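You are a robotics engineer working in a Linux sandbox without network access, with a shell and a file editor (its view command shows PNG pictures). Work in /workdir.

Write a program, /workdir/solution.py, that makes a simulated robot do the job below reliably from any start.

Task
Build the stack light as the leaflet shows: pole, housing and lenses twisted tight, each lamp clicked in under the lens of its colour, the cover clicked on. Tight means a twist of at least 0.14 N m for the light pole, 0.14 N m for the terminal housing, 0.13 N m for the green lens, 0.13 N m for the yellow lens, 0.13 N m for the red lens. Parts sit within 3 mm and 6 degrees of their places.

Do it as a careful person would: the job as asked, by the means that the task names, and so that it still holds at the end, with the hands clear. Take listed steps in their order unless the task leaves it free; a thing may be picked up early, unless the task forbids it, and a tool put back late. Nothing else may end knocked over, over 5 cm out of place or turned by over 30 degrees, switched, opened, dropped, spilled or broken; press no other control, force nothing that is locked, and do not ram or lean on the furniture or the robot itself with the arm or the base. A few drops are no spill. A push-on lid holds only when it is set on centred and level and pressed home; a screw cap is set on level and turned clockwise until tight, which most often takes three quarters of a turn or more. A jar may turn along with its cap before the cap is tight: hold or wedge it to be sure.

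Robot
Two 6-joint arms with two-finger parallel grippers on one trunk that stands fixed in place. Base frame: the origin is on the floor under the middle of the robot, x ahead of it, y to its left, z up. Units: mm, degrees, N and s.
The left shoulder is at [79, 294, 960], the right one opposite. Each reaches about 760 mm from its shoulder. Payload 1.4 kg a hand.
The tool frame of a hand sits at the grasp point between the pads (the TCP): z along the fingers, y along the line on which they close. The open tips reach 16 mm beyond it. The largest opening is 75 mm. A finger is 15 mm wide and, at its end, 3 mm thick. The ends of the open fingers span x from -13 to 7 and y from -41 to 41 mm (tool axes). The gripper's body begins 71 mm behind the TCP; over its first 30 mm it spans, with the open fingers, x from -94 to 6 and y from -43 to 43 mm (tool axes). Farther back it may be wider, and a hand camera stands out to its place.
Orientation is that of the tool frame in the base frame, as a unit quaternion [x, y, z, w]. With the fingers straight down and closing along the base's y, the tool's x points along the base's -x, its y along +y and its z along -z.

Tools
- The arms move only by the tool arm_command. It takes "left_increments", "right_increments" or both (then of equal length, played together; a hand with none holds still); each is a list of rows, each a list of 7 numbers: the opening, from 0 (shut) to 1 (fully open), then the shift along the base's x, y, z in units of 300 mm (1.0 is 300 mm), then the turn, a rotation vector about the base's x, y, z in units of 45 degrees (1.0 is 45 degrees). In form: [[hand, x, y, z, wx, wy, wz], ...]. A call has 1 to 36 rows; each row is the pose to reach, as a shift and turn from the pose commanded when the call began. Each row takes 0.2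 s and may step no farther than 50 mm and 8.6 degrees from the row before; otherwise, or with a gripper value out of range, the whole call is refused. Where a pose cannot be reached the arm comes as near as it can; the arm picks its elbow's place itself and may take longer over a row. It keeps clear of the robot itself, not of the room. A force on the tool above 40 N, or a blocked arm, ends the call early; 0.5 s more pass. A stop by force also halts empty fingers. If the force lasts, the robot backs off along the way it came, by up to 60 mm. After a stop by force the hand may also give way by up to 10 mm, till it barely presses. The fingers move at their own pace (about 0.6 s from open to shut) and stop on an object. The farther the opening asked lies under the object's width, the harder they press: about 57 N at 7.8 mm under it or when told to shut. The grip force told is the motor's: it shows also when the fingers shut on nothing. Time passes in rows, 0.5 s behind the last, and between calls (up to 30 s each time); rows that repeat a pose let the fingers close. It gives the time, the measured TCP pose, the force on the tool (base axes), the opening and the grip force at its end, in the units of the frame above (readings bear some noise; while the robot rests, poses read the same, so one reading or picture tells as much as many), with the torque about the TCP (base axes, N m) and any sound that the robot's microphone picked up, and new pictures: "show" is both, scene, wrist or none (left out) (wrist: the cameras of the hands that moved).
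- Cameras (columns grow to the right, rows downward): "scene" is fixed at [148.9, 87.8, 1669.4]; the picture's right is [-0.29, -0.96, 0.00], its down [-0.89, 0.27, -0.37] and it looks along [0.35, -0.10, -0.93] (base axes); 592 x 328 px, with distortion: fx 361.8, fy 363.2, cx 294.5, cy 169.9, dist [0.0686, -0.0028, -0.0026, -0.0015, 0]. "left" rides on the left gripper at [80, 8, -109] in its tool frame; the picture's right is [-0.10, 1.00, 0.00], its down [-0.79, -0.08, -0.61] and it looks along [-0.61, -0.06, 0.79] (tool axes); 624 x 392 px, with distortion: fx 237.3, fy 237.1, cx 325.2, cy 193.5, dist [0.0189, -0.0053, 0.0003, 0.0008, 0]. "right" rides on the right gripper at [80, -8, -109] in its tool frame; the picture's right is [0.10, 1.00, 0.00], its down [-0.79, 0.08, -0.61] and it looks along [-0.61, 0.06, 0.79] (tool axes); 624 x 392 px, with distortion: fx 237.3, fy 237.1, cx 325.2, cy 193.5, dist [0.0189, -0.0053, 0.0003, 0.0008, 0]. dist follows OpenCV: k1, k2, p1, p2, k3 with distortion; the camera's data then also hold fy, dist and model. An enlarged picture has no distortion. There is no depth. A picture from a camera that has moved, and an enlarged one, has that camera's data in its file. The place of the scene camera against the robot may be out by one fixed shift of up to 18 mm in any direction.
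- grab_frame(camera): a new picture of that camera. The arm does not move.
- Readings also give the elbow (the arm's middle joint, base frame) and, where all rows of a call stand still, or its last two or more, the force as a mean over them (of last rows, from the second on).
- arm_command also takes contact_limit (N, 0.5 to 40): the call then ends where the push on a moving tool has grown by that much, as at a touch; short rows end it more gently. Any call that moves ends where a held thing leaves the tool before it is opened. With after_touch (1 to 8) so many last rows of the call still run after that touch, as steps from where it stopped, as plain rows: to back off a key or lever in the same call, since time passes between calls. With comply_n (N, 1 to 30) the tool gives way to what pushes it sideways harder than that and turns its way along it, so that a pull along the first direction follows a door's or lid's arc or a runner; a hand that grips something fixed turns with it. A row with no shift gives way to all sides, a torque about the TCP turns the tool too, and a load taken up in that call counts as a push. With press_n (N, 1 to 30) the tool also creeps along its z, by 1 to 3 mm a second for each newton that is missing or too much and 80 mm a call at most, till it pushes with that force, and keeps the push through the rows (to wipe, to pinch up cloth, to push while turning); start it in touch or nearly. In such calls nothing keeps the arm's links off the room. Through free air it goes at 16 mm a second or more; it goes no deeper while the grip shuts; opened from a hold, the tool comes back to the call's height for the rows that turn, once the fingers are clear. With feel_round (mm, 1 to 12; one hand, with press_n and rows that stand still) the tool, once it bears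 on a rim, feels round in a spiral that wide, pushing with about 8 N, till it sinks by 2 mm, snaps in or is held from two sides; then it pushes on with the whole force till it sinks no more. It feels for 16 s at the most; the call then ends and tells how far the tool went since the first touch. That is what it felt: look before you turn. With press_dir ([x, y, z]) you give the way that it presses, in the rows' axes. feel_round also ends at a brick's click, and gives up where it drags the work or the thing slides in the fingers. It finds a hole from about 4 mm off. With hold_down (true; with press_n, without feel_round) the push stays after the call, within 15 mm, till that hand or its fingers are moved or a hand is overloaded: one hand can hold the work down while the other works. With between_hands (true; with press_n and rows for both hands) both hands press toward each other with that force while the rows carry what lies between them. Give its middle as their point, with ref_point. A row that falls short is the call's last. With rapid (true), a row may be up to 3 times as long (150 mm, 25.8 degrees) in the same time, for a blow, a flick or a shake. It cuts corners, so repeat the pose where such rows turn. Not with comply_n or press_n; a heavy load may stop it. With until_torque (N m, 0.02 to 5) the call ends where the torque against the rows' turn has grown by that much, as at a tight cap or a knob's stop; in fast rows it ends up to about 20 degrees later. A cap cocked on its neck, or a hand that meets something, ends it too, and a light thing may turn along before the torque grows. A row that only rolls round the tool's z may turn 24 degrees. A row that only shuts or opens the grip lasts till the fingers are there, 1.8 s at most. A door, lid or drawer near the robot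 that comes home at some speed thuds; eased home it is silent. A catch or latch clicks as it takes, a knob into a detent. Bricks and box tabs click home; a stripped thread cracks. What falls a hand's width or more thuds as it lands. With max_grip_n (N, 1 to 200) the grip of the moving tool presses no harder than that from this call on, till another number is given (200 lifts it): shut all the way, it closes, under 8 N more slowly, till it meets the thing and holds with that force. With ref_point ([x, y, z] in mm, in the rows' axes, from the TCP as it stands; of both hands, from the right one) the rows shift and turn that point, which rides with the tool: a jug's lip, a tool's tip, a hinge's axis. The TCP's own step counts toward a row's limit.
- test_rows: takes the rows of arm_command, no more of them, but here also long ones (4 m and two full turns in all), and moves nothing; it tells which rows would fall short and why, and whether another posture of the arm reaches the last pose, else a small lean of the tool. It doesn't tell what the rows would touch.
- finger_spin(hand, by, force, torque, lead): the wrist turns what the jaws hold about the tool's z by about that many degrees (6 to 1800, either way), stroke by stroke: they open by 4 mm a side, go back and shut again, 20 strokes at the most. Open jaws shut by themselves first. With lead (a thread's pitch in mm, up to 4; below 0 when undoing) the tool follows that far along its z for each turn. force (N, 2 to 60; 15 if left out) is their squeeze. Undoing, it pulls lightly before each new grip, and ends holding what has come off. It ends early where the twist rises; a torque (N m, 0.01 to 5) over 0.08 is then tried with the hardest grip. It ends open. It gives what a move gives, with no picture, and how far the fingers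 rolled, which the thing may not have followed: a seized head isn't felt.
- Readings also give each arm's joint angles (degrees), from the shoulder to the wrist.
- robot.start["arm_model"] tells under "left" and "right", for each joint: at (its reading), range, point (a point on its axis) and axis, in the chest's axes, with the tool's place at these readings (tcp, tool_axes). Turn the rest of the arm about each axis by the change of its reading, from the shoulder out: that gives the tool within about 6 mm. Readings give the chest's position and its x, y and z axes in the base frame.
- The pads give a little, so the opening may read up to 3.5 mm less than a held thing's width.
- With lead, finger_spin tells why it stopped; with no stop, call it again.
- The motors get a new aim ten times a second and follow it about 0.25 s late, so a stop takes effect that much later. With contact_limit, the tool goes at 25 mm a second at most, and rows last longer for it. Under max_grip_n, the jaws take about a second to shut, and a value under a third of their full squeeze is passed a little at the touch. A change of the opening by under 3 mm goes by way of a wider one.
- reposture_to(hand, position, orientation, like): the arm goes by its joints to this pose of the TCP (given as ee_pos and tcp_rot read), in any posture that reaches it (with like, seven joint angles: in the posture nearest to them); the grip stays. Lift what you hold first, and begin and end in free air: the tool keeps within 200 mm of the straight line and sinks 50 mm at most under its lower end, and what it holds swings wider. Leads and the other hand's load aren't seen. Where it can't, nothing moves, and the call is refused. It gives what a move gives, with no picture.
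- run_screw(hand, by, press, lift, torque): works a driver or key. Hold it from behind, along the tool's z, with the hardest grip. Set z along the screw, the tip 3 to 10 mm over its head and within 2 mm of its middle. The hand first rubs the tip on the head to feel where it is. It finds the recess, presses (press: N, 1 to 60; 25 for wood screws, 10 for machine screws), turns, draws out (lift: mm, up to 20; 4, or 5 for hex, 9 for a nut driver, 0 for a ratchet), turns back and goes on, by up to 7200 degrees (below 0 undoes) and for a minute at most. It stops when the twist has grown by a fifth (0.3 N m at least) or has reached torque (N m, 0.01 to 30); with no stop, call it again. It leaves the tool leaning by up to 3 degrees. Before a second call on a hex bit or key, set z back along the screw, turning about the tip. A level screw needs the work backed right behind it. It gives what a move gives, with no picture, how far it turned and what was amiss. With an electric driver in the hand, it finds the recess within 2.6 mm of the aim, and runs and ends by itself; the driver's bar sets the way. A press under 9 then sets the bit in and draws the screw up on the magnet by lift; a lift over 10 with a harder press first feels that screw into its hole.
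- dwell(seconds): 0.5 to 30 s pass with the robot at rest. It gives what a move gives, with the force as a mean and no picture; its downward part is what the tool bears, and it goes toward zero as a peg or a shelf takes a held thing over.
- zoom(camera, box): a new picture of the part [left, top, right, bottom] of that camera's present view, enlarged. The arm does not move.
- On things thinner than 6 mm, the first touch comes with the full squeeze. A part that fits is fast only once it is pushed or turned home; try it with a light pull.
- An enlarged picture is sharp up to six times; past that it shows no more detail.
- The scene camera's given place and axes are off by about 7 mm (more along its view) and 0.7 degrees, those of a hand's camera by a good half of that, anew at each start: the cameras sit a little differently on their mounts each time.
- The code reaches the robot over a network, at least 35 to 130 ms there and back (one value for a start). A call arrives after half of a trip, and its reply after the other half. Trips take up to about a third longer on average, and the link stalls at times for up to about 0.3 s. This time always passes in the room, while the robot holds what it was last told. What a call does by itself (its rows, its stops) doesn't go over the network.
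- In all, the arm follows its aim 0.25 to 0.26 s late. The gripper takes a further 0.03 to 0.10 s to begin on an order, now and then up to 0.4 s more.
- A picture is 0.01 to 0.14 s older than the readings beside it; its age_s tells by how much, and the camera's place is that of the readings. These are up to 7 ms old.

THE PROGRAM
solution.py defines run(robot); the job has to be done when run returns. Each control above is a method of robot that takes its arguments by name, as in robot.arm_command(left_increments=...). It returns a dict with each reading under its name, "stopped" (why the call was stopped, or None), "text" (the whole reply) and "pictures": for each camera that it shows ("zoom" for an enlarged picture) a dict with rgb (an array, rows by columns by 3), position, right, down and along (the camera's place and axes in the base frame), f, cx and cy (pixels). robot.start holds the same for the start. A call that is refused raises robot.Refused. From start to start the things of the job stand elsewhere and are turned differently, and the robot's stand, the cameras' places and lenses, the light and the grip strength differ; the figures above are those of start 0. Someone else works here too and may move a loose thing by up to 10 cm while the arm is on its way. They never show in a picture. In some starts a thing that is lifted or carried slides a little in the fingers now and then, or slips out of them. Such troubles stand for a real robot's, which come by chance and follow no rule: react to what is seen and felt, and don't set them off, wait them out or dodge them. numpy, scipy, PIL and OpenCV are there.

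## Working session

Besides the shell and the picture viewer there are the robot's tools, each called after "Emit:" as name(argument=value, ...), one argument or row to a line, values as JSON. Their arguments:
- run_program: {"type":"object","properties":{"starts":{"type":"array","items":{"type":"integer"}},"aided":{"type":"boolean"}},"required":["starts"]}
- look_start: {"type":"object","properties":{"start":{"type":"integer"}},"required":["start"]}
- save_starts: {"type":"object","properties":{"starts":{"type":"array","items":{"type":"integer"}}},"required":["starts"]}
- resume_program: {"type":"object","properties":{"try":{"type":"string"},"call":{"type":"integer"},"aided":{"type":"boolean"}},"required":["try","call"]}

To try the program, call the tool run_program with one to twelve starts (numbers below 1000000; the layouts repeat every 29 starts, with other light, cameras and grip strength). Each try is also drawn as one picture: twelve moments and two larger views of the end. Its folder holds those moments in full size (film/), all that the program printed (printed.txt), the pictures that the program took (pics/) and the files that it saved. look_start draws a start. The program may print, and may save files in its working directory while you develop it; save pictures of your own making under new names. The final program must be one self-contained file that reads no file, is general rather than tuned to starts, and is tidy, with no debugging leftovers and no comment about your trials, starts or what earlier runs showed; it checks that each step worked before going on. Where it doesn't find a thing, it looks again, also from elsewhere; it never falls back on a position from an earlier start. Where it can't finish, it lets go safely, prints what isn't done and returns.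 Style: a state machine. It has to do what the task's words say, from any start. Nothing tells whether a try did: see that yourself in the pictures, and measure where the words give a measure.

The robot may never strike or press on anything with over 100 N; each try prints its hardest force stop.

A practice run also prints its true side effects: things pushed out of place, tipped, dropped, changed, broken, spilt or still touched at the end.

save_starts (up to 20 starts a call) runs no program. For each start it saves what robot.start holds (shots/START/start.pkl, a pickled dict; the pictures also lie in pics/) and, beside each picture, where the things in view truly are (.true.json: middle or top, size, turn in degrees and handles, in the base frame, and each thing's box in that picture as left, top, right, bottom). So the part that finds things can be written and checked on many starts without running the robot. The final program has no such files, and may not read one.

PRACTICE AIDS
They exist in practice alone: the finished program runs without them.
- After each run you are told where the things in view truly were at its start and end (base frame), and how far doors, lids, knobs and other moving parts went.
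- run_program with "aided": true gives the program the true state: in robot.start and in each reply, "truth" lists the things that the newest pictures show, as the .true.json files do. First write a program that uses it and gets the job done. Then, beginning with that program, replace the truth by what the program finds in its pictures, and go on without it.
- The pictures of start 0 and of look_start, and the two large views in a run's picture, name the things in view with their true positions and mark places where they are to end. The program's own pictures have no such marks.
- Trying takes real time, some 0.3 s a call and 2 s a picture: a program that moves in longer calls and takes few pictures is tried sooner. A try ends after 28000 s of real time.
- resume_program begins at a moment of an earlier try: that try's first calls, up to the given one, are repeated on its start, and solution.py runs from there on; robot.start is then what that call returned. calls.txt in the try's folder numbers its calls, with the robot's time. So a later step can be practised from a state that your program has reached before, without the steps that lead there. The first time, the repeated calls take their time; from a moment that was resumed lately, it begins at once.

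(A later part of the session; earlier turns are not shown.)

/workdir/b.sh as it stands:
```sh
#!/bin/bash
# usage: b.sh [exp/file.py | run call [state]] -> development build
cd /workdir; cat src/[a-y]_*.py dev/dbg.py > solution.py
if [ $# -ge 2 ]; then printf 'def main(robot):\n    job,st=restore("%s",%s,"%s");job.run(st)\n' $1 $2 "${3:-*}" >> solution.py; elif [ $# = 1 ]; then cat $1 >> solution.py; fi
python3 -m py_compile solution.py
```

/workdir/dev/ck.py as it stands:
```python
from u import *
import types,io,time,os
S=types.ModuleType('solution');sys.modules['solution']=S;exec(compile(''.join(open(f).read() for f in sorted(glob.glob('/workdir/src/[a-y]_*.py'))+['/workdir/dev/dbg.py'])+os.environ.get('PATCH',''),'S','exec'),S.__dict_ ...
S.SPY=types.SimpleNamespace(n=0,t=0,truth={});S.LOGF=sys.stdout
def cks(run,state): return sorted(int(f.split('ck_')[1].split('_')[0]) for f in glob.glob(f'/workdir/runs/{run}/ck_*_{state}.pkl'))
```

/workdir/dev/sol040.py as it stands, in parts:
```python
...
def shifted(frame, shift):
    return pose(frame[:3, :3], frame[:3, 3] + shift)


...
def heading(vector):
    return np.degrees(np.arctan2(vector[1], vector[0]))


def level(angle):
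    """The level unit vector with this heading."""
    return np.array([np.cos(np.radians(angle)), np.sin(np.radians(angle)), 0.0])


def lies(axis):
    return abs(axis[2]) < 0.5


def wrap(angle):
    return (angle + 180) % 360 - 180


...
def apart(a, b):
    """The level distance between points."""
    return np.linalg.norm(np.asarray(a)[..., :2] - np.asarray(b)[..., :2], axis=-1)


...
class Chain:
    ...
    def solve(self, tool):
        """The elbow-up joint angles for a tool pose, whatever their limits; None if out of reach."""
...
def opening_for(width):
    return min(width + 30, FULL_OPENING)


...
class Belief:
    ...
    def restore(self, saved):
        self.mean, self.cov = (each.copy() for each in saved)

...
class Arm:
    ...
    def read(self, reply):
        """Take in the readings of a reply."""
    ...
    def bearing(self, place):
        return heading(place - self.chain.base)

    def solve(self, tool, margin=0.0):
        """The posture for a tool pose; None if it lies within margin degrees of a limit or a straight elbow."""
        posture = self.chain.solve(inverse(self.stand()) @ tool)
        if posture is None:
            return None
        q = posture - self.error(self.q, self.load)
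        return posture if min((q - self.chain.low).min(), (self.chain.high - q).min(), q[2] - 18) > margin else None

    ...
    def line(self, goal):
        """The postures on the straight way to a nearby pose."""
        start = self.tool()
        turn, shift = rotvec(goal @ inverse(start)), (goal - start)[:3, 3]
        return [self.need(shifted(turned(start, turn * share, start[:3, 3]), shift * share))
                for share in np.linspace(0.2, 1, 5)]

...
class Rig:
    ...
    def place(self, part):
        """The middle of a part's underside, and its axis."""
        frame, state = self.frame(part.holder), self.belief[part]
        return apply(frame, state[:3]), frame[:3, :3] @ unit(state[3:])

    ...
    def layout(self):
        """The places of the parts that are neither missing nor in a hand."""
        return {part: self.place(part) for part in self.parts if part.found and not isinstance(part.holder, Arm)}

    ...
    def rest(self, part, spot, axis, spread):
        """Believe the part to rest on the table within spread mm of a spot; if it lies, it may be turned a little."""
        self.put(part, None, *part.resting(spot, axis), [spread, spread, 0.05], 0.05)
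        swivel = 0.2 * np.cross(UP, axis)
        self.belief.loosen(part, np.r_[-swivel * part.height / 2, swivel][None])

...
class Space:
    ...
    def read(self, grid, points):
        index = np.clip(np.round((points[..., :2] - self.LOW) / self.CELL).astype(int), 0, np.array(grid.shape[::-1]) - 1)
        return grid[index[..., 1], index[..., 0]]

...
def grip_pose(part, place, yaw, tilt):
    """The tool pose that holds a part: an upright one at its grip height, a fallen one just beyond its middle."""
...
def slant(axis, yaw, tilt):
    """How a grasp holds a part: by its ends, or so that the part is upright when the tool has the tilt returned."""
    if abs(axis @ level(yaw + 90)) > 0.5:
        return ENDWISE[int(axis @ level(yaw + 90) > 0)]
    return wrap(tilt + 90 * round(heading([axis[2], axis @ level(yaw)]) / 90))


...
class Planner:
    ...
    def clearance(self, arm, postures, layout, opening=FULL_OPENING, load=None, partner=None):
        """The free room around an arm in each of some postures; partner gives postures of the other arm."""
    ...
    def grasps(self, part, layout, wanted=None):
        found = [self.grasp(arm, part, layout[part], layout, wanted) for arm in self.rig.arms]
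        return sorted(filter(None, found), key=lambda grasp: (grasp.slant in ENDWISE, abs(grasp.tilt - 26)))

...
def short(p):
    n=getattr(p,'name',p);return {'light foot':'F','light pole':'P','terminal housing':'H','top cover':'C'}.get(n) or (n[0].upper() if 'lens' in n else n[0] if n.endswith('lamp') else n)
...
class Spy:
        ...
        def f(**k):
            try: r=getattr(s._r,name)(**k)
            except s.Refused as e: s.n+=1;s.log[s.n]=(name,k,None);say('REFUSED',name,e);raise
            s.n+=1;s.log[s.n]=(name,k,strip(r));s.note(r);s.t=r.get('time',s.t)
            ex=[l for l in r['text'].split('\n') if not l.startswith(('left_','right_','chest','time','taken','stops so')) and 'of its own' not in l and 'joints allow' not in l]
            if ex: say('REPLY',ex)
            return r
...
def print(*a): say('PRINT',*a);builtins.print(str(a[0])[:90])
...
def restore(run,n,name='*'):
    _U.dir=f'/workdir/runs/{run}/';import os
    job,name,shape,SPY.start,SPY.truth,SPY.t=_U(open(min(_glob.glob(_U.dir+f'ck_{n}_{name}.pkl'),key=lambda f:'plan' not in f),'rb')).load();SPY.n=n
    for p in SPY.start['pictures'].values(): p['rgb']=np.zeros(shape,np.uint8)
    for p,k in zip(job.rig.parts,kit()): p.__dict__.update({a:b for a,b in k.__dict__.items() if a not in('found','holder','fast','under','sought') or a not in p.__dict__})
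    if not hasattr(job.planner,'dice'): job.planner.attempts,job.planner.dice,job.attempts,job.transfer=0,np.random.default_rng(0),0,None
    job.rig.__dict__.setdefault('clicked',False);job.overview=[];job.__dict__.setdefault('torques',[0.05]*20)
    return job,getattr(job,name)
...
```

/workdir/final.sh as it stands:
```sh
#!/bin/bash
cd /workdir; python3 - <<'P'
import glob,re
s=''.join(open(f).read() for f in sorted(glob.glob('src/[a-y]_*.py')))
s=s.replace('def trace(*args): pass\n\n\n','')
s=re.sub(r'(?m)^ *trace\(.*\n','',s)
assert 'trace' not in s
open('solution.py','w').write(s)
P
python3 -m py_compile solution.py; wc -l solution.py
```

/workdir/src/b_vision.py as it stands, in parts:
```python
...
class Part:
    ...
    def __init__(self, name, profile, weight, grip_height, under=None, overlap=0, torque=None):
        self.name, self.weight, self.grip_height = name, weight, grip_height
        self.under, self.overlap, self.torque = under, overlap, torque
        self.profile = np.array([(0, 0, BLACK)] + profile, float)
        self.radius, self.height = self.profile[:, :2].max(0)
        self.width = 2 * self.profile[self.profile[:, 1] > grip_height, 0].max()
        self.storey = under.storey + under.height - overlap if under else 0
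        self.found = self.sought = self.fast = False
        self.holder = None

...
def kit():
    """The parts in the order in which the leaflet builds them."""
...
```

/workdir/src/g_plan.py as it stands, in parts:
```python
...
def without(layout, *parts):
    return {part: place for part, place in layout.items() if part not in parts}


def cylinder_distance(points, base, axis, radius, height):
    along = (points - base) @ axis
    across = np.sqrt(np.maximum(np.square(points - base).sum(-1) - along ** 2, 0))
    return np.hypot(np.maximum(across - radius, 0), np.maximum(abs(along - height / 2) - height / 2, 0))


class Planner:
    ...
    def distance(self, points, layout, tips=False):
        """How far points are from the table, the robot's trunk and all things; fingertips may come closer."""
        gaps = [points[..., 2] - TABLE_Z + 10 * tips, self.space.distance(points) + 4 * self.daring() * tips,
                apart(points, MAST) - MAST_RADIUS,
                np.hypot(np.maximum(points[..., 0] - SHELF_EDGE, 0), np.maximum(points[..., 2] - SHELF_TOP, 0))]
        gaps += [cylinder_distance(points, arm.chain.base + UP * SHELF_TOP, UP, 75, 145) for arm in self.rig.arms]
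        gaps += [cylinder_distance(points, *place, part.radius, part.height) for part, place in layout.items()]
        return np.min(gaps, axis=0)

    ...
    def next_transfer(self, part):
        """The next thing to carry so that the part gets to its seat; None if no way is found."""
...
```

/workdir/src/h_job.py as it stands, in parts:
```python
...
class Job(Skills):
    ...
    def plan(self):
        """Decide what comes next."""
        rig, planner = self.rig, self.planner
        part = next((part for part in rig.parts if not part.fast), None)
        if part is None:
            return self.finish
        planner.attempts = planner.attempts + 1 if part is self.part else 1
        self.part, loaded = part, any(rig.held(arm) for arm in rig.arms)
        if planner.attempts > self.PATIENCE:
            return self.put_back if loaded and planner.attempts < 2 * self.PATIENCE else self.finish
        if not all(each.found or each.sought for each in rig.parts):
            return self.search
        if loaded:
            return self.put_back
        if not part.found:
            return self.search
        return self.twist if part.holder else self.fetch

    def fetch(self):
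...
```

View /workdir/dev/v.png

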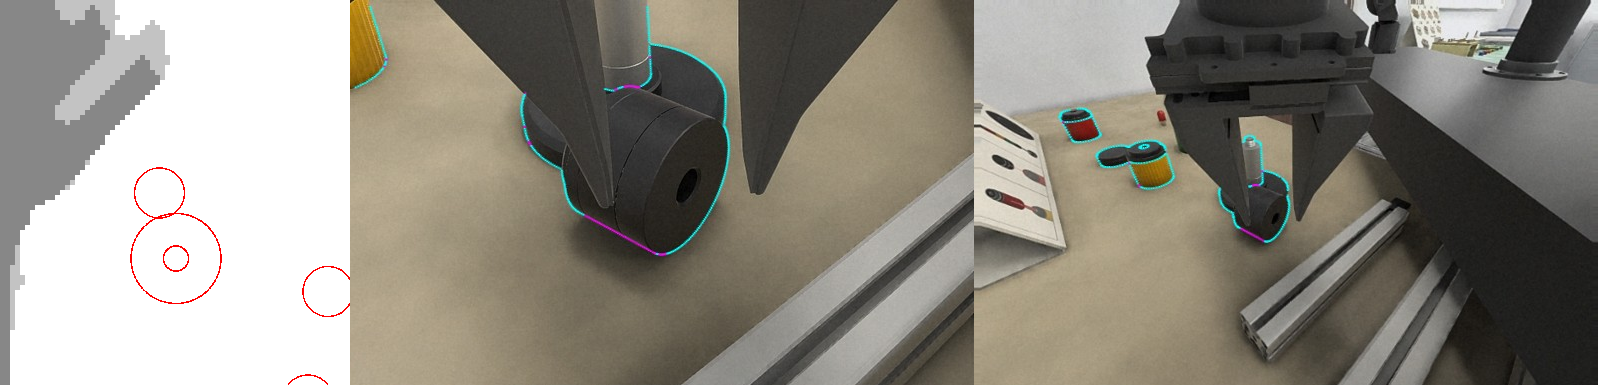

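```bash
cd /workdir && cat > dev/t45.py <<'E'
"""random drop places near the light: share for which the planner finds a transfer"""
from ck import *
import multiprocessing as mp
def one(a):
    run,n,seed=a;rng=np.random.default_rng(seed)
    job,_=S.restore(run,n,'fetch');rig,pl,part=job.rig,job.planner,job.part
    if not part.under or part.holder: return None
    pl.site=rig.place(job.foot)[0];L=S.without(rig.layout(),part)
    for _ in range(50):
        ax=[S.UP,-S.UP,S.level(rng.uniform(0,360))][rng.choice(3,p=[.5,.5,0] if 'cover' in part.name else [0,0,1] if part.radius<15 else [.2,.2,.6])]
        spot=pl.site+S.level(rng.uniform(0,360))*(45+part.radius+rng.choice([-2,10,30]))
        if pl.space.read(pl.space.margins,spot)>part.radius and spot[0]>200 and all(S.apart(spot,b)>p.radius+part.radius for p,(b,_) in L.items() if p.holder is None and p is not job.foot): break
    rig.rest(part,spot,ax,1)
    for pl.attempts in (2,8):
        if pl.next_transfer(part): return S.short(part),True,a
    return S.short(part),False,a
if __name__=='__main__':
    runs=[f.split('/')[-1] for f in sorted(glob.glob('/workdir/runs/037_*'))]
    jobs=[(r,n,k*1000+n) for r in runs for i,n in enumerate(cks(r,'fetch')) for k in range(int(sys.argv[1]))]
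    with mp.Pool(2) as P: out=[o for o in P.map(one,jobs,1) if o]
    pickle.dump(out,open('/tmp/t45.pkl','wb'))
    print({p:f'{sum(o[1] for o in out if o[0]==p)}/{sum(o[0]==p for o in out)}' for p in 'PHgGyYrRC'})
E
cd dev; time OMP_NUM_THREADS=1 timeout 280 python3 t45.py 2; cd ..; python3 - <<'E'
p='src/b_vision.py';s=open(p).read()
a="""        self.storey = under.storey"""
s=s.replace(a,"""        shoulder = self.profile[self.profile[:, 0] > self.radius - 20, 1].max()
        self.drums = {(self.radius, shoulder), (self.width / 2, self.height)}  # cylinders that together enclose it
"""+a)
open(p,'w').write(s)
p='src/g_plan.py';s=open(p).read()
a="gaps += [cylinder_distance(points, *place, part.radius, part.height) for part, place in layout.items()]"
assert a in s
s=s.replace(a,"gaps += [cylinder_distance(points, *place, *drum) for part, place in layout.items() for drum in part.drums]")
open(p,'w').write(s)
E
cd dev; python3 -c "
from ck import *
print([p.drums for p in S.kit()])"; time OMP_NUM_THREADS=1 timeout 280 python3 t45.py 2
```

```text
{'P': '23/26', 'H': '23/24', 'g': '19/26', 'G': '24/30', 'y': '17/32', 'Y': '23/28', 'r': '14/34', 'R': '24/30', 'C': '23/26'}
[{(17.0, 29.0), (45.0, 12.0)}, {(12.5, 59.0)}, {(25.05, 40.0)}, {(7.85, 34.0)}, {(25.05, 52.0)}, {(7.85, 34.0)}, {(25.05, 52.0)}, {(7.85, 34.0)}, {(25.05, 52.0)}, {(25.05, 15.0)}]
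{'P': '25/26', 'H': '23/24', 'g': '19/26', 'G': '27/30', 'y': '17/32', 'Y': '25/28', 'r': '14/34', 'R': '28/30', 'C': '23/26'}
real	1m15.057s
user	2m25.622s
sys	0m0.452s

real	1m8.861s
user	2m14.203s
sys	0m0.423s
```

```bash
cd /workdir && python3 - <<'E'
p='src/h_job.py';s=open(p).read()
a="""        if not part.found:
            return self.search
"""
assert a in s
s=s.replace(a,"""        if not part.found:
            planner.attempts += 4  # searching again for the same part uses up patience faster
            return self.search
""")
open(p,'w').write(s)
E
./b.sh 040_start1053 214 plan
```

```text
(no output)
```

Emit:
resume_program(
  try="040_start1053",
  call=214,
)

```text
start 1053: the program ran to its end; ended at 1587 s after 565 calls; force stops 0; side effects: none; picture: runs/041_start1053/film.png
truly, at the start (base frame, mm): light foot middle [321.0, 136.0, 754.0], turned -28.0 degrees; light pole middle [414.0, 68.0, 769.0], turned 36.0 degrees; terminal housing middle [366.0, -34.0, 760.0], turned 145.0 degrees; green lamp insert middle [421.0, -199.0, 757.0], turned 71.0 degrees; green lens middle [453.0, -4.0, 766.0], turned 24.0 degrees; yellow lamp insert middle [515.0, -117.0, 757.0], turned 145.0 degrees; yellow lens middle [473.0, 104.0, 766.0], turned 114.0 degrees; red lamp insert middle [559.0, -119.0, 757.0], turned 132.0 degrees; red lens middle [696.0, -51.0, 766.0], turned 97.0 degrees; top cover middle [569.0, 46.0, 747.0], turned 114.0 degrees; guard post middle [222.0, 249.0, 755.0], turned -45.0 degrees; guard post middle [169.0, 292.0, 755.0], turned -45.0 degrees; guard post middle [117.0, 336.0, 755.0], turned -45.0 degrees; stack light leaflet middle [716.0, 166.0, 873.0], turned -44.0 degrees; lamp holder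 middle [488.0, -184.0, 747.0], turned -45.0 degrees
truly, at the end (base frame, mm): light foot middle [316.0, 135.0, 754.0], turned -117.0 degrees; light pole middle [316.0, 135.0, 790.0], turned -74.0 degrees; terminal housing middle [316.0, 135.0, 830.0], turned -46.0 degrees; green lens middle [316.0, 135.0, 871.0], turned -135.0 degrees; yellow lens middle [316.0, 135.0, 917.0], turned -21.0 degrees; red lens middle [316.0, 135.0, 963.0], turned 6.0 degrees; top cover middle [316.0, 135.0, 991.0], turned 108.0 degrees; guard post middle [222.0, 249.0, 755.0], turned -45.0 degrees; guard post middle [169.0, 292.0, 755.0], turned -45.0 degrees; guard post middle [117.0, 336.0, 755.0], turned -45.0 degrees; lamp holder middle [488.0, -184.0, 747.0], turned -45.0 degrees; bench guard leaflet middle [180.0, 731.0, 873.0], turned -45.0 degrees
The stack light is built.
```

```bash
cd /workdir && ./b.sh && cp solution.py dev/sol042.py
```

```text
(no output)
```

Emit:
run_program(
  starts=[1058,1059,1060,1061,1062,1063,1064,1065,1066,1067,1068,1069],
)

```text
start 1058: the program ran to its end; ended at 1398 s after 712 calls; force stops 0; side effects: none; picture: runs/042_start1058/film.png
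truly, at the start (base frame, mm): light foot middle [479.0, -92.0, 754.0], turned 30.0 degrees; light pole middle [457.0, 73.0, 769.0], turned 93.0 degrees; terminal housing middle [329.0, 182.0, 760.0], turned 160.0 degrees; green lamp insert middle [530.0, -6.0, 757.0], turned 80.0 degrees; green lens middle [606.0, -3.0, 766.0], turned 156.0 degrees; yellow lamp insert middle [347.0, -24.0, 757.0], turned 105.0 degrees; yellow lens middle [544.0, 187.0, 766.0], turned -131.0 degrees; red lamp insert middle [369.0, 26.0, 757.0], turned -179.0 degrees; red lens middle [482.0, -259.0, 766.0], turned -84.0 degrees; top cover middle [631.0, 116.0, 747.0], turned -86.0 degrees; lamp holder middle [365.0, -125.0, 747.0], turned -90.0 degrees; guard post middle [482.0, 369.0, 755.0], turned -90.0 degrees; guard post middle [476.0, 437.0, 755.0], turned -90.0 degrees
truly, at the end (base frame, mm): light foot middle [346.0, -271.0, 754.0], turned -92.0 degrees; light pole middle [346.0, -271.0, 790.0], turned -46.0 degrees; terminal housing middle [346.0, -271.0, 830.0], turned 11.0 degrees; green lens middle [346.0, -271.0, 871.0], turned -30.0 degrees; yellow lens middle [346.0, -271.0, 917.0], turned 36.0 degrees; red lens middle [346.0, -271.0, 963.0], turned 138.0 degrees; top cover middle [346.0, -271.0, 991.0], turned -150.0 degrees; guard post middle [482.0, 369.0, 755.0], turned -90.0 degrees; guard post middle [476.0, 437.0, 755.0], turned -90.0 degrees; guard post middle [470.0, 505.0, 755.0], turned -90.0 degrees; lamp holder middle [365.0, -125.0, 747.0], turned -90.0 degrees
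The stack light is built.

start 1059: the program ran to its end; ended at 1386 s after 689 calls; force stops 0; side effects: none; picture: runs/042_start1059/film.png
truly, at the start (base frame, mm): light foot middle [506.0, -36.0, 754.0], turned -96.0 degrees; light pole middle [393.0, 126.0, 769.0], turned -140.0 degrees; terminal housing middle [476.0, 248.0, 760.0], turned -57.0 degrees; green lamp insert middle [428.0, -110.0, 757.0], turned -74.0 degrees; green lens middle [463.0, -261.0, 766.0], turned -48.0 degrees; yellow lamp insert middle [686.0, -291.0, 757.0], turned 172.0 degrees; yellow lens middle [373.0, 7.0, 766.0], turned -128.0 degrees; red lamp insert middle [323.0, 127.0, 757.0], turned -140.0 degrees; red lens middle [668.0, -186.0, 766.0], turned 18.0 degrees; top cover middle [430.0, 174.0, 747.0], turned 61.0 degrees; guard post middle [152.0, 301.0, 755.0], turned -45.0 degrees; guard post middle [205.0, 257.0, 755.0], turned -45.0 degrees; bench guard leaflet middle [215.0, 696.0, 873.0], turned -45.0 degrees; guard post middle [257.0, 213.0, 755.0], turned -45.0 degrees; lamp holder middle [523.0, -219.0, 747.0], turned -45.0 degrees
truly, at the end (base frame, mm): light foot middle [329.0, -97.0, 754.0], turned -171.0 degrees; light pole middle [329.0, -97.0, 790.0], turned 124.0 degrees; terminal housing middle [329.0, -97.0, 830.0], turned -173.0 degrees; green lens middle [329.0, -97.0, 871.0], turned -179.0 degrees; yellow lens middle [329.0, -97.0, 917.0], turned 97.0 degrees; red lens middle [329.0, -97.0, 963.0], turned -59.0 degrees; top cover middle [329.0, -97.0, 991.0], turned 47.0 degrees; guard post middle [257.0, 213.0, 755.0], turned -45.0 degrees; lamp holder middle [523.0, -219.0, 747.0], turned -45.0 degrees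; bench guard leaflet middle [215.0, 696.0, 873.0], turned -45.0 degrees
The stack light is built.

start 1060: the program ran to its end; ended at 1531 s after 751 calls; force stops 0; side effects: none; picture: runs/042_start1060/film.png
truly, at the start (base frame, mm): light foot middle [420.0, 27.0, 754.0], turned 124.0 degrees; light pole middle [221.0, 76.0, 769.0], turned 171.0 degrees; terminal housing middle [502.0, 96.0, 760.0], turned 63.0 degrees; green lamp insert middle [405.0, -119.0, 757.0], turned 158.0 degrees; green lens middle [751.0, -116.0, 766.0], turned 32.0 degrees; yellow lamp insert middle [592.0, -123.0, 757.0], turned 76.0 degrees; yellow lens middle [315.0, -82.0, 766.0], turned -13.0 degrees; red lamp insert middle [636.0, -110.0, 757.0], turned 33.0 degrees; red lens middle [550.0, -7.0, 766.0], turned -77.0 degrees; top cover middle [314.0, 151.0, 747.0], turned -86.0 degrees; guard post middle [222.0, 249.0, 755.0], turned -45.0 degrees; guard post middle [169.0, 292.0, 755.0], turned -45.0 degrees; guard post middle [117.0, 336.0, 755.0], turned -45.0 degrees; stack light leaflet middle [695.0, 212.0, 873.0], turned -52.0 degrees; lamp holder middle [488.0, -184.0, 747.0], turned -45.0 degrees
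truly, at the end (base frame, mm): light foot middle [356.0, 256.0, 754.0], turned 55.0 degrees; light pole middle [356.0, 256.0, 790.0], turned 84.0 degrees; terminal housing middle [356.0, 256.0, 830.0], turned -15.0 degrees; green lens middle [356.0, 256.0, 871.0], turned -98.0 degrees; yellow lens middle [356.0, 256.0, 917.0], turned -103.0 degrees; red lens middle [356.0, 256.0, 963.0], turned -167.0 degrees; top cover middle [356.0, 256.0, 991.0], turned -52.0 degrees; guard post middle [222.0, 249.0, 755.0], turned -45.0 degrees; guard post middle [169.0, 292.0, 755.0], turned -45.0 degrees; guard post middle [117.0, 336.0, 755.0], turned -45.0 degrees; lamp holder middle [488.0, -184.0, 747.0], turned -45.0 degrees
pick (light foot): the light foot is gone from its place
The stack light is built.

start 1061: the program ran to its end; ended at 1502 s after 724 calls; force stops 0; side effects: none; picture: runs/042_start1061/film.png
truly, at the start (base frame, mm): light foot middle [534.0, 46.0, 754.0], turned 135.0 degrees; light pole middle [604.0, 92.0, 769.0], turned -50.0 degrees; terminal housing middle [480.0, 191.0, 760.0], turned -52.0 degrees; green lamp insert middle [446.0, -117.0, 757.0], turned -10.0 degrees; green lens middle [617.0, -8.0, 766.0], turned -37.0 degrees; yellow lamp insert middle [308.0, 45.0, 757.0], turned -94.0 degrees; yellow lens middle [382.0, 174.0, 766.0], turned 87.0 degrees; red lamp insert middle [479.0, 102.0, 757.0], turned -68.0 degrees; red lens middle [570.0, 176.0, 766.0], turned 54.0 degrees; top cover middle [339.0, 328.0, 747.0], turned 152.0 degrees; guard post middle [257.0, 355.0, 755.0], turned -45.0 degrees; lamp holder middle [523.0, -78.0, 747.0], turned -45.0 degrees; guard post middle [205.0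, 398.0, 755.0], turned -45.0 degrees; guard post middle [152.0, 442.0, 755.0], turned -45.0 degrees; stack light leaflet middle [695.0, 344.0, 873.0], turned -34.0 degrees
truly, at the end (base frame, mm): light foot middle [290.0, 135.0, 754.0], turned 1.0 degrees; light pole middle [290.0, 135.0, 790.0], turned 157.0 degrees; terminal housing middle [290.0, 135.0, 830.0], turned -169.0 degrees; green lens middle [290.0, 135.0, 871.0], turned 150.0 degrees; yellow lens middle [290.0, 135.0, 917.0], turned -79.0 degrees; red lens middle [290.0, 135.0, 963.0], turned -83.0 degrees; top cover middle [290.0, 135.0, 991.0], turned 110.0 degrees; guard post middle [257.0, 355.0, 755.0], turned -45.0 degrees; guard post middle [205.0, 398.0, 755.0], turned -45.0 degrees; guard post middle [152.0, 442.0, 755.0], turned -45.0 degrees; stack light leaflet middle [695.0, 344.0, 873.0], turned -34.0 degrees
The stack light is built.

start 1062: the program ran to its end; ended at 1441 s after 711 calls; force stops 0; side effects: none; picture: runs/042_start1062/film.png
truly, at the start (base frame, mm): light foot middle [472.0, 106.0, 754.0], turned -8.0 degrees; light pole middle [375.0, -152.0, 769.0], turned -82.0 degrees; terminal housing middle [292.0, 61.0, 760.0], turned -130.0 degrees; green lamp insert middle [606.0, -17.0, 757.0], turned -11.0 degrees; green lens middle [401.0, 8.0, 766.0], turned -136.0 degrees; yellow lamp insert middle [542.0, -105.0, 757.0], turned 35.0 degrees; yellow lens middle [456.0, -63.0, 766.0], turned -131.0 degrees; red lamp insert middle [637.0, 7.0, 757.0], turned 19.0 degrees; red lens middle [530.0, 1.0, 766.0], turned 49.0 degrees; top cover middle [387.0, 200.0, 747.0], turned -160.0 degrees; guard post middle [186.0, 284.0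, 755.0], turned -45.0 degrees; lamp holder middle [453.0, -149.0, 747.0], turned -45.0 degrees; stack light leaflet middle [543.0, 304.0, 873.0], turned -47.0 degrees; guard post middle [134.0, 328.0, 755.0], turned -45.0 degrees
truly, at the end (base frame, mm): light foot middle [309.0, -77.0, 754.0], turned -115.0 degrees; light pole middle [309.0, -77.0, 790.0], turned -169.0 degrees; terminal housing middle [309.0, -77.0, 830.0], turned 118.0 degrees; green lens middle [309.0, -77.0, 871.0], turned 94.0 degrees; yellow lens middle [309.0, -77.0, 917.0], turned 100.0 degrees; red lens middle [309.0, -77.0, 963.0], turned -58.0 degrees; top cover middle [309.0, -77.0, 991.0], turned -175.0 degrees; stack light leaflet middle [543.0, 304.0, 873.0], turned -47.0 degrees; guard post middle [186.0, 284.0, 755.0], turned -45.0 degrees; guard post middle [134.0, 328.0, 755.0], turned -45.0 degrees; lamp holder middle [453.0, -149.0, 747.0], turned -45.0 degrees
The stack light is built.

start 1063: the program ran to its end; ended at 1403 s after 700 calls; force stops 0; side effects: none; picture: runs/042_start1063/film.png
truly, at the start (base frame, mm): light foot middle [593.0, 49.0, 754.0], turned -55.0 degrees; light pole middle [484.0, 65.0, 769.0], turned -46.0 degrees; terminal housing middle [398.0, -93.0, 760.0], turned -30.0 degrees; green lamp insert middle [380.0, -23.0, 757.0], turned -19.0 degrees; green lens middle [556.0, -144.0, 766.0], turned 147.0 degrees; yellow lamp insert middle [558.0, -37.0, 757.0], turned 81.0 degrees; yellow lens middle [381.0, 181.0, 766.0], turned 151.0 degrees; red lamp insert middle [505.0, -114.0, 757.0], turned -157.0 degrees; red lens middle [439.0, 109.0, 766.0], turned -147.0 degrees; top cover middle [467.0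, 0.0, 747.0], turned 130.0 degrees; guard post middle [222.0, 249.0, 755.0], turned -45.0 degrees; lamp holder middle [488.0, -184.0, 747.0], turned -45.0 degrees; guard post middle [169.0, 292.0, 755.0], turned -45.0 degrees; stack light leaflet middle [646.0, 287.0, 873.0], turned -43.0 degrees
truly, at the end (base frame, mm): light foot middle [289.0, 118.0, 754.0], turned 147.0 degrees; light pole middle [289.0, 118.0, 790.0], turned 172.0 degrees; terminal housing middle [289.0, 118.0, 830.0], turned -139.0 degrees; green lens middle [289.0, 118.0, 871.0], turned 17.0 degrees; yellow lens middle [289.0, 118.0, 917.0], turned -5.0 degrees; red lens middle [289.0, 118.0, 963.0], turned 85.0 degrees; top cover middle [289.0, 118.0, 991.0], turned 129.0 degrees; guard post middle [222.0, 249.0, 755.0], turned -45.0 degrees; guard post middle [169.0, 292.0, 755.0], turned -45.0 degrees; guard post middle [117.0, 336.0, 755.0], turned -45.0 degrees; lamp holder middle [488.0, -184.0, 747.0], turned -45.0 degrees; stack light leaflet middle [646.0, 287.0, 873.0], turned -43.0 degrees
pick (red lens): the red lens is gone from its place
The stack light is built.

start 1064: the program ran to its end; ended at 1774 s after 872 calls; force stops 0; side effects: none; picture: runs/042_start1064/film.png
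truly, at the start (base frame, mm): light foot middle [533.0, 51.0, 754.0], turned -132.0 degrees; light pole middle [398.0, 199.0, 769.0], turned 8.0 degrees; terminal housing middle [559.0, 186.0, 760.0], turned -153.0 degrees; green lamp insert middle [677.0, -92.0, 757.0], turned -158.0 degrees; green lens middle [441.0, -249.0, 766.0], turned 169.0 degrees; yellow lamp insert middle [604.0, -62.0, 757.0], turned 145.0 degrees; yellow lens middle [540.0, 294.0, 766.0], turned 13.0 degrees; red lamp insert middle [524.0, -125.0, 757.0], turned -75.0 degrees; red lens middle [688.0, 11.0, 766.0], turned 17.0 degrees; top cover middle [659.0, 180.0, 747.0], turned -102.0 degrees; lamp holder middle [465.0, -125.0, 747.0], turned -90.0 degrees; guard post middle [582.0, 369.0, 755.0], turned -90.0 degrees
truly, at the end (base frame, mm): light foot middle [417.0, -262.0, 754.0], turned 81.0 degrees; light pole middle [417.0, -262.0, 790.0], turned -157.0 degrees; terminal housing middle [417.0, -262.0, 830.0], turned 60.0 degrees; green lens middle [417.0, -262.0, 871.0], turned 3.0 degrees; yellow lens middle [417.0, -262.0, 917.0], turned 135.0 degrees; red lens middle [417.0, -262.0, 963.0], turned 128.0 degrees; top cover middle [417.0, -262.0, 991.0], turned -130.0 degrees; guard post middle [582.0, 369.0, 755.0], turned -90.0 degrees; guard post middle [576.0, 437.0, 755.0], turned -90.0 degrees; guard post middle [570.0, 505.0, 755.0], turned -90.0 degrees; lamp holder middle [465.0, -125.0, 747.0], turned -90.0 degrees; cross rail middle [430.0, 660.0, 755.0], turned -91.0 degrees
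The stack light is built.

start 1065: the program ran to its end; ended at 1536 s after 752 calls; force stops 0; side effects: none; picture: runs/042_start1065/film.png
truly, at the start (base frame, mm): light foot middle [699.0, -31.0, 754.0], turned -120.0 degrees; light pole middle [529.0, 92.0, 769.0], turned 35.0 degrees; terminal housing middle [412.0, 233.0, 760.0], turned 129.0 degrees; green lamp insert middle [469.0, 90.0, 757.0], turned -161.0 degrees; green lens middle [314.0, 35.0, 766.0], turned 175.0 degrees; yellow lamp insert middle [517.0, 144.0, 757.0], turned -112.0 degrees; yellow lens middle [362.0, 153.0, 766.0], turned 164.0 degrees; red lamp insert middle [217.0, 118.0, 757.0], turned -175.0 degrees; red lens middle [601.0, 31.0, 766.0], turned 174.0 degrees; top cover middle [413.0, -12.0, 747.0], turned -177.0 degrees; guard post middle [222.0, 319.0, 755.0], turned -45.0 degrees; lamp holder middle [488.0, -113.0, 747.0], turned -45.0 degrees; guard post middle [169.0, 363.0, 755.0], turned -45.0 degrees; guard post middle [117.0, 407.0, 755.0], turned -45.0 degrees; stack light leaflet middle [604.0, 373.0, 873.0], turned -53.0 degrees
truly, at the end (base frame, mm): light foot middle [339.0, 273.0, 754.0], turned 151.0 degrees; terminal housing middle [339.0, 273.0, 830.0], turned 44.0 degrees; green lens middle [339.0, 273.0, 871.0], turned 53.0 degrees; yellow lens middle [339.0, 273.0, 917.0], turned 47.0 degrees; red lens middle [339.0, 273.0, 963.0], turned 80.0 degrees; top cover middle [339.0, 273.0, 991.0], turned -141.0 degrees; guard post middle [222.0, 319.0, 755.0], turned -45.0 degrees; guard post middle [169.0, 363.0, 755.0], turned -45.0 degrees; stack light leaflet middle [604.0, 373.0, 873.0], turned -53.0 degrees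; guard post middle [117.0, 407.0, 755.0], turned -45.0 degrees; lamp holder middle [488.0, -113.0, 747.0], turned -45.0 degrees
pick (light foot): stopped in row 14 (right hand): the arm was blocked; the commanded pose
The stack light is built.

start 1066: the program ran to its end; ended at 1404 s after 691 calls; force stops 0; side effects: none; picture: runs/042_start1066/film.png
truly, at the start (base frame, mm): light foot middle [297.0, 71.0, 754.0], turned -47.0 degrees; light pole middle [396.0, 265.0, 769.0], turned 151.0 degrees; terminal housing middle [393.0, 166.0, 760.0], turned -118.0 degrees; green lamp insert middle [687.0, 20.0, 757.0], turned 98.0 degrees; green lens middle [655.0, -79.0, 766.0], turned -59.0 degrees; yellow lamp insert middle [307.0, -59.0, 757.0], turned -38.0 degrees; yellow lens middle [434.0, 92.0, 766.0], turned -73.0 degrees; red lamp insert middle [544.0, -37.0, 757.0], turned 42.0 degrees; red lens middle [529.0, 73.0, 766.0], turned -133.0 degrees; top cover middle [307.0, 338.0, 747.0], turned -46.0 degrees; lamp holder middle [453.0, -78.0, 747.0], turned -45.0 degrees; stack light leaflet middle [579.0, 349.0, 873.0], turned -60.0 degrees; guard post middle [186.0, 355.0, 755.0], turned -45.0 degrees
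truly, at the end (base frame, mm): light foot middle [297.0, 71.0, 754.0], turned -152.0 degrees; light pole middle [297.0, 71.0, 790.0], turned -4.0 degrees; terminal housing middle [297.0, 71.0, 830.0], turned 125.0 degrees; green lens middle [297.0, 71.0, 871.0], turned 173.0 degrees; yellow lens middle [297.0, 71.0, 917.0], turned 132.0 degrees; red lens middle [297.0, 71.0, 963.0], turned 94.0 degrees; top cover middle [297.0, 71.0, 991.0], turned -134.0 degrees; stack light leaflet middle [579.0, 349.0, 873.0], turned -60.0 degrees; lamp holder middle [453.0, -78.0, 747.0], turned -45.0 degrees
The stack light is built.

start 1067: the program ran to its end; ended at 1380 s after 686 calls; force stops 0; side effects: none; picture: runs/042_start1067/film.png
truly, at the start (base frame, mm): light foot middle [579.0, -66.0, 754.0], turned -129.0 degrees; light pole middle [340.0, 111.0, 769.0], turned 157.0 degrees; terminal housing middle [444.0, -23.0, 760.0], turned 69.0 degrees; green lamp insert middle [549.0, 14.0, 757.0], turned 177.0 degrees; green lens middle [711.0, -190.0, 766.0], turned -137.0 degrees; yellow lamp insert middle [318.0, -18.0, 757.0], turned -34.0 degrees; yellow lens middle [420.0, 232.0, 766.0], turned -54.0 degrees; red lamp insert middle [482.0, 180.0, 757.0], turned -29.0 degrees; red lens middle [375.0, -132.0, 766.0], turned -30.0 degrees; top cover middle [268.0, 178.0, 747.0], turned -116.0 degrees; guard post middle [222.0, 249.0, 755.0], turned -45.0 degrees; lamp holder middle [488.0, -184.0, 747.0], turned -45.0 degrees; guard post middle [169.0, 292.0, 755.0], turned -45.0 degrees; guard post middle [117.0, 336.0, 755.0], turned -45.0 degrees; stack light leaflet middle [735.0, 195.0, 873.0], turned -45.0 degrees
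truly, at the end (base frame, mm): light foot middle [393.0, 353.0, 754.0], turned 137.0 degrees; light pole middle [393.0, 353.0, 790.0], turned 98.0 degrees; terminal housing middle [393.0, 353.0, 830.0], turned 27.0 degrees; green lens middle [393.0, 353.0, 871.0], turned 140.0 degrees; yellow lens middle [393.0, 353.0, 917.0], turned -173.0 degrees; red lens middle [393.0, 353.0, 963.0], turned -81.0 degrees; top cover middle [393.0, 353.0, 991.0], turned -41.0 degrees; guard post middle [222.0, 249.0, 755.0], turned -45.0 degrees; guard post middle [169.0, 292.0, 755.0], turned -45.0 degrees; guard post middle [117.0, 336.0, 755.0], turned -45.0 degrees; lamp holder middle [488.0, -184.0, 747.0], turned -45.0 degrees
The stack light is built.

start 1068: the program ran to its end; ended at 1509 s after 738 calls; force stops 0; side effects: none; picture: runs/042_start1068/film.png
truly, at the start (base frame, mm): light foot middle [491.0, 85.0, 754.0], turned 48.0 degrees; light pole middle [291.0, 114.0, 769.0], turned 12.0 degrees; terminal housing middle [355.0, 41.0, 760.0], turned -158.0 degrees; green lamp insert middle [496.0, -51.0, 757.0], turned -122.0 degrees; green lens middle [573.0, -30.0, 766.0], turned -57.0 degrees; yellow lamp insert middle [435.0, -130.0, 757.0], turned 172.0 degrees; yellow lens middle [317.0, 369.0, 766.0], turned 31.0 degrees; red lamp insert middle [347.0, -65.0, 757.0], turned -157.0 degrees; red lens middle [627.0, 57.0, 766.0], turned 26.0 degrees; top cover middle [401.0, 135.0, 747.0], turned -146.0 degrees; guard post middle [186.0, 355.0, 755.0], turned -45.0 degrees; lamp holder middle [453.0, -78.0, 747.0], turned -45.0 degrees; stack light leaflet middle [671.0, 252.0, 873.0], turned -50.0 degrees
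truly, at the end (base frame, mm): light foot middle [343.0, 220.0, 754.0], turned -54.0 degrees; light pole middle [343.0, 220.0, 790.0], turned -69.0 degrees; terminal housing middle [343.0, 220.0, 830.0], turned 133.0 degrees; green lens middle [343.0, 220.0, 871.0], turned 155.0 degrees; yellow lens middle [343.0, 220.0, 917.0], turned -166.0 degrees; red lens middle [343.0, 220.0, 963.0], turned -119.0 degrees; top cover middle [343.0, 220.0, 991.0], turned -147.0 degrees; guard post middle [186.0, 355.0, 755.0], turned -45.0 degrees; guard post middle [134.0, 398.0, 755.0], turned -45.0 degrees; guard post middle [82.0, 442.0, 755.0], turned -45.0 degrees; stack light leaflet middle [671.0, 252.0, 873.0], turned -50.0 degrees; lamp holder middle [453.0, -78.0, 747.0], turned -45.0 degrees
The stack light is built.

start 1069: the program ran to its end; ended at 919 s after 338 calls; force stops 0; side effects: none; picture: runs/042_start1069/film.png
truly, at the start (base frame, mm): light foot middle [474.0, 60.0, 754.0], turned -63.0 degrees; light pole middle [492.0, 179.0, 769.0], turned -75.0 degrees; terminal housing middle [397.0, 137.0, 760.0], turned -122.0 degrees; green lamp insert middle [338.0, 102.0, 757.0], turned 65.0 degrees; green lens middle [555.0, 124.0, 766.0], turned 135.0 degrees; yellow lamp insert middle [609.0, -25.0, 757.0], turned -116.0 degrees; yellow lens middle [388.0, -61.0, 766.0], turned -34.0 degrees; red lamp insert middle [398.0, -186.0, 757.0], turned 63.0 degrees; red lens middle [524.0, -84.0, 766.0], turned -178.0 degrees; top cover middle [318.0, 179.0, 747.0], turned 42.0 degrees; guard post middle [222.0, 249.0, 755.0], turned -45.0 degrees; guard post middle [169.0, 292.0, 755.0], turned -45.0 degrees; lamp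 holder middle [488.0, -184.0, 747.0], turned -45.0 degrees; stack light leaflet middle [693.0, 187.0, 873.0], turned -46.0 degrees
truly, at the end (base frame, mm): light foot middle [386.0, 386.0, 754.0], turned -19.0 degrees; light pole middle [543.0, 165.0, 752.0], turned -107.0 degrees; terminal housing middle [397.0, 137.0, 760.0], turned -122.0 degrees; green lamp insert middle [338.0, 102.0, 757.0], turned 65.0 degrees; green lens middle [558.0, 121.0, 766.0], turned 132.0 degrees; yellow lamp insert middle [609.0, -25.0, 757.0], turned -116.0 degrees; yellow lens middle [388.0, -61.0, 766.0], turned -34.0 degrees; red lens middle [524.0, -84.0, 766.0], turned -178.0 degrees; top cover middle [318.0, 179.0, 747.0], turned 42.0 degrees; guard post middle [222.0, 249.0, 755.0], turned -45.0 degrees; lamp holder middle [488.0, -184.0, 747.0], turned -45.0 degrees
set_down (light foot): no free way was found
pick (light pole): stopped in row 10 (right hand): the held thing left the tool; the comma
search (light pole): a part was not found
search (light pole): a part was not found
fetch (light pole): no hand can get at it
fetch (light pole): no hand can get at it
fetch (light pole): no hand can get at it
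fetch (light pole): no hand can get at it
fetch (light pole): no hand can get at it
fetch (light pole): no hand can get at it
fetch (light pole): no hand can get at it
fetch (light pole): no hand can get at it
fetch (light pole): no hand can get at it
fetch (light pole): no hand can get at it
fetch (light pole): no hand can get at it
Not done: light pole, terminal housing, green lamp, green lens, yellow lamp, yellow lens,
```

```bash
cd /workdir && ./final.sh; grep "STATE\|PRINT\|claim\|refit" runs/042_start1069/log.txt | grep -v "STATE plan\|STATE recover" | awk '$1>38' | head -26 | cut -c1-120; ls runs/042_start1069/o*.jpg | tail -8 | xargs -n1 basename | tr '\n' ' '; python3 - <<'E'
import cv2,numpy as np,glob
f=sorted(glob.glob('/workdir/runs/042_start1069/o*.jpg'))
cv2.imwrite('/workdir/dev/v.png',np.hstack([cv2.imread(k)[:385] for k in f[-2:]]))
E
```

```text
2100 solution.py
47 113s STATE set_down F  
47 113s PRINT set_down (light foot): no free way was found
47 113s STATE put_back F  
47 113s STATE set_down F  
57 131s STATE fetch F  
57 131s STATE pick F F left t25>25 [390. 390. 740.   0.   0.   1.] 
66 143s STATE set_down F  
79 164s refit [0.96 0.04 0.04 0.04 0.   0.03 0.   0.01 0.06 0.02 0.02 0.   0.02 0.  ]
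79 164s STATE fetch F  
79 164s STATE fetch P  
79 164s STATE pick P P right t41>41 [300.  15. 740.   0.   0.   1.] 
97 200s PRINT pick (light pole): stopped in row 10 (right hand): the held thing left the tool; the commanded pose is now
101 205s STATE search P  
114 250s claim P 4 0.7 [769.86 -11.33 752.5 ] [-0.87  0.5   0.  ]
116 255s claim P 7 0.73 [ 463.09 -155.09  752.5 ] [-0.87 -0.5   0.  ]
124 281s claim P 5 0.66 [525.88 174.81 769.5 ] [0. 0. 1.]
128 292s claim P 4 0.65 [774.68 -14.67 752.5 ] [-0.87  0.5   0.  ]
136 317s claim P 4 0.63 [753.68  -4.74 752.5 ] [-0.87  0.5   0.  ]
140 331s claim P 6 0.84 [ 464.51 -158.35  752.5 ] [ 0.5  -0.87  0.  ]
142 341s claim P 7 0.7 [291.92 339.46 752.5 ] [-0.87  0.5   0.  ]
144 349s claim P 5 0.61 [222.4  383.91 752.5 ] [-0.87 -0.5   0.  ]
146 359s claim P 6 0.78 [754.69  -3.68 769.5 ] [0. 0. 1.]
151 375s claim P 7 0.71 [783.06  -8.78 752.5 ] [-1.  0.  0.]
154 388s claim P 4 0.72 [ 516.79 -209.91  752.5 ] [ 0.5  -0.87  0.  ]
157 403s claim P 5 0.74 [ 465.43 -158.19  752.5 ] [ 0.5  -0.87  0.  ]
157 403s PRINT search (light pole): a part was not found
o0324.jpg o0325.jpg o0327.jpg o0328.jpg o0331.jpg o0332.jpg o0335.jpg o0336.jpg 
```

View /workdir/dev/v.png

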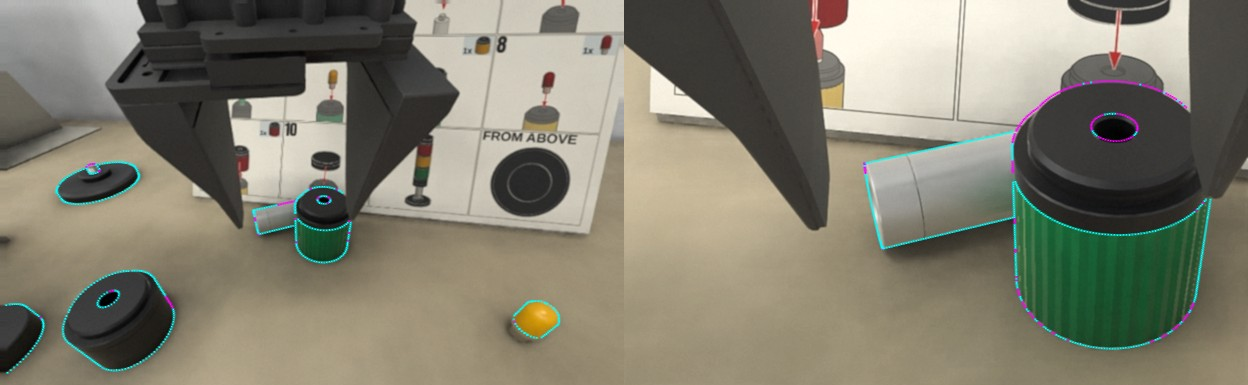

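```bash
cd /workdir && cat > dev/t44.py <<'E'
from ck import *
run=sys.argv[1];job,_=S.restore(run,cks(run,'fetch')[-1],'fetch');rig,pl=job.rig,job.planner;L=rig.layout();print(pl.attempts,cks(run,'fetch'))
part=job.part;print(L[part])
for arm in rig.arms:
  b=arm.bearing(L[part][0]);print(arm.hand,round(b),round(S.apart(L[part][0],arm.chain.base)))
  for turn in S.wrap(S.heading(L[part][1])-b+np.arange(0,360,90)):
    o=[]
    for tilt in sorted(S.TILTS):
        tool=S.grip_pose(part,L[part],b+turn,tilt);ps=[arm.solve(S.shifted(tool,S.UP*l),2) for l in (0,35,70)]
        if any(p is None for p in ps):
            if ps[0] is not None: o.append(f'{tilt}:lift')
            continue
        e=S.slant(L[part][1],b+turn,tilt) in S.ENDWISE;w=part.height if e else part.width
        o.append(f'{tilt}:'+'/'.join(f'{pl.clearance(arm,ps,l,op).min():.0f}' for l,op in ((S.without(L,part),S.opening_for(w)),({},S.opening_for(w)))))
    print(' ',round(turn),' '.join(o))
G=rig.parts[4];print([(g.arm.hand,round(g.yaw),g.tilt) for g in pl.grasps(G,L)],[(g.arm.hand,round(g.yaw),g.tilt) for g in pl.grasps(G,S.without(L,part))],[(g.arm.hand,round(g.yaw),g.tilt) for g in pl.grasps(part,S.without(L,G))])
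im=np.clip(255-pl.space.heights*.8,0,255).astype(np.uint8);im=cv2.cvtColor(cv2.resize(im,None,fx=10,fy=10,interpolation=0),8)
px=lambda p:tuple(((p[:2]-pl.space.LOW)*2+5).astype(int).tolist())
for p,(b,a) in L.items():
    if S.lies(a): cv2.line(im,px(b),px(b+a*p.height),(255,0,0),8)
    else: cv2.circle(im,px(b),int(p.radius*2),(0,0,255),3)
cv2.imwrite('v.png',im[1600:2700,1100:2200][::-1][::2,::2])
E
cd dev; python3 t44.py 042_start1069
```

```text
24 [38, 57, 79, 269, 300, 304, 308, 311, 315, 318, 322, 325, 329, 332]
(array([516.39, 180.16, 752.5 ]), array([ 0.96, -0.28, -0.  ]))
left -15 472
  -2 8:-45/-45 16:-45/-45 25:-33/-33 33:-19/-19 41:-17/-17 48:-17/-17 54:-17/-17 59:-17/-17 64:-24/-24
  88 -16:lift -8:-48/-48 0:-48/-48 8:-45/-45 16:-42/-42 25:-19/-19 33:-17/-17 41:lift 48:lift
  178 
  -92 -16:-21/-21 -8:-21/-21 0:-21/-21 8:-32/-32 16:-45/-45 25:lift 33:lift
right 46 663
  -63 
  27 48:-10/-7 54:-12/-0 59:-12/-11 64:-24/-24
  117 
  -153 
[('left', 53, 54), ('right', 77, 54)] [('right', 29, 48), ('left', 17, 54)] []
```

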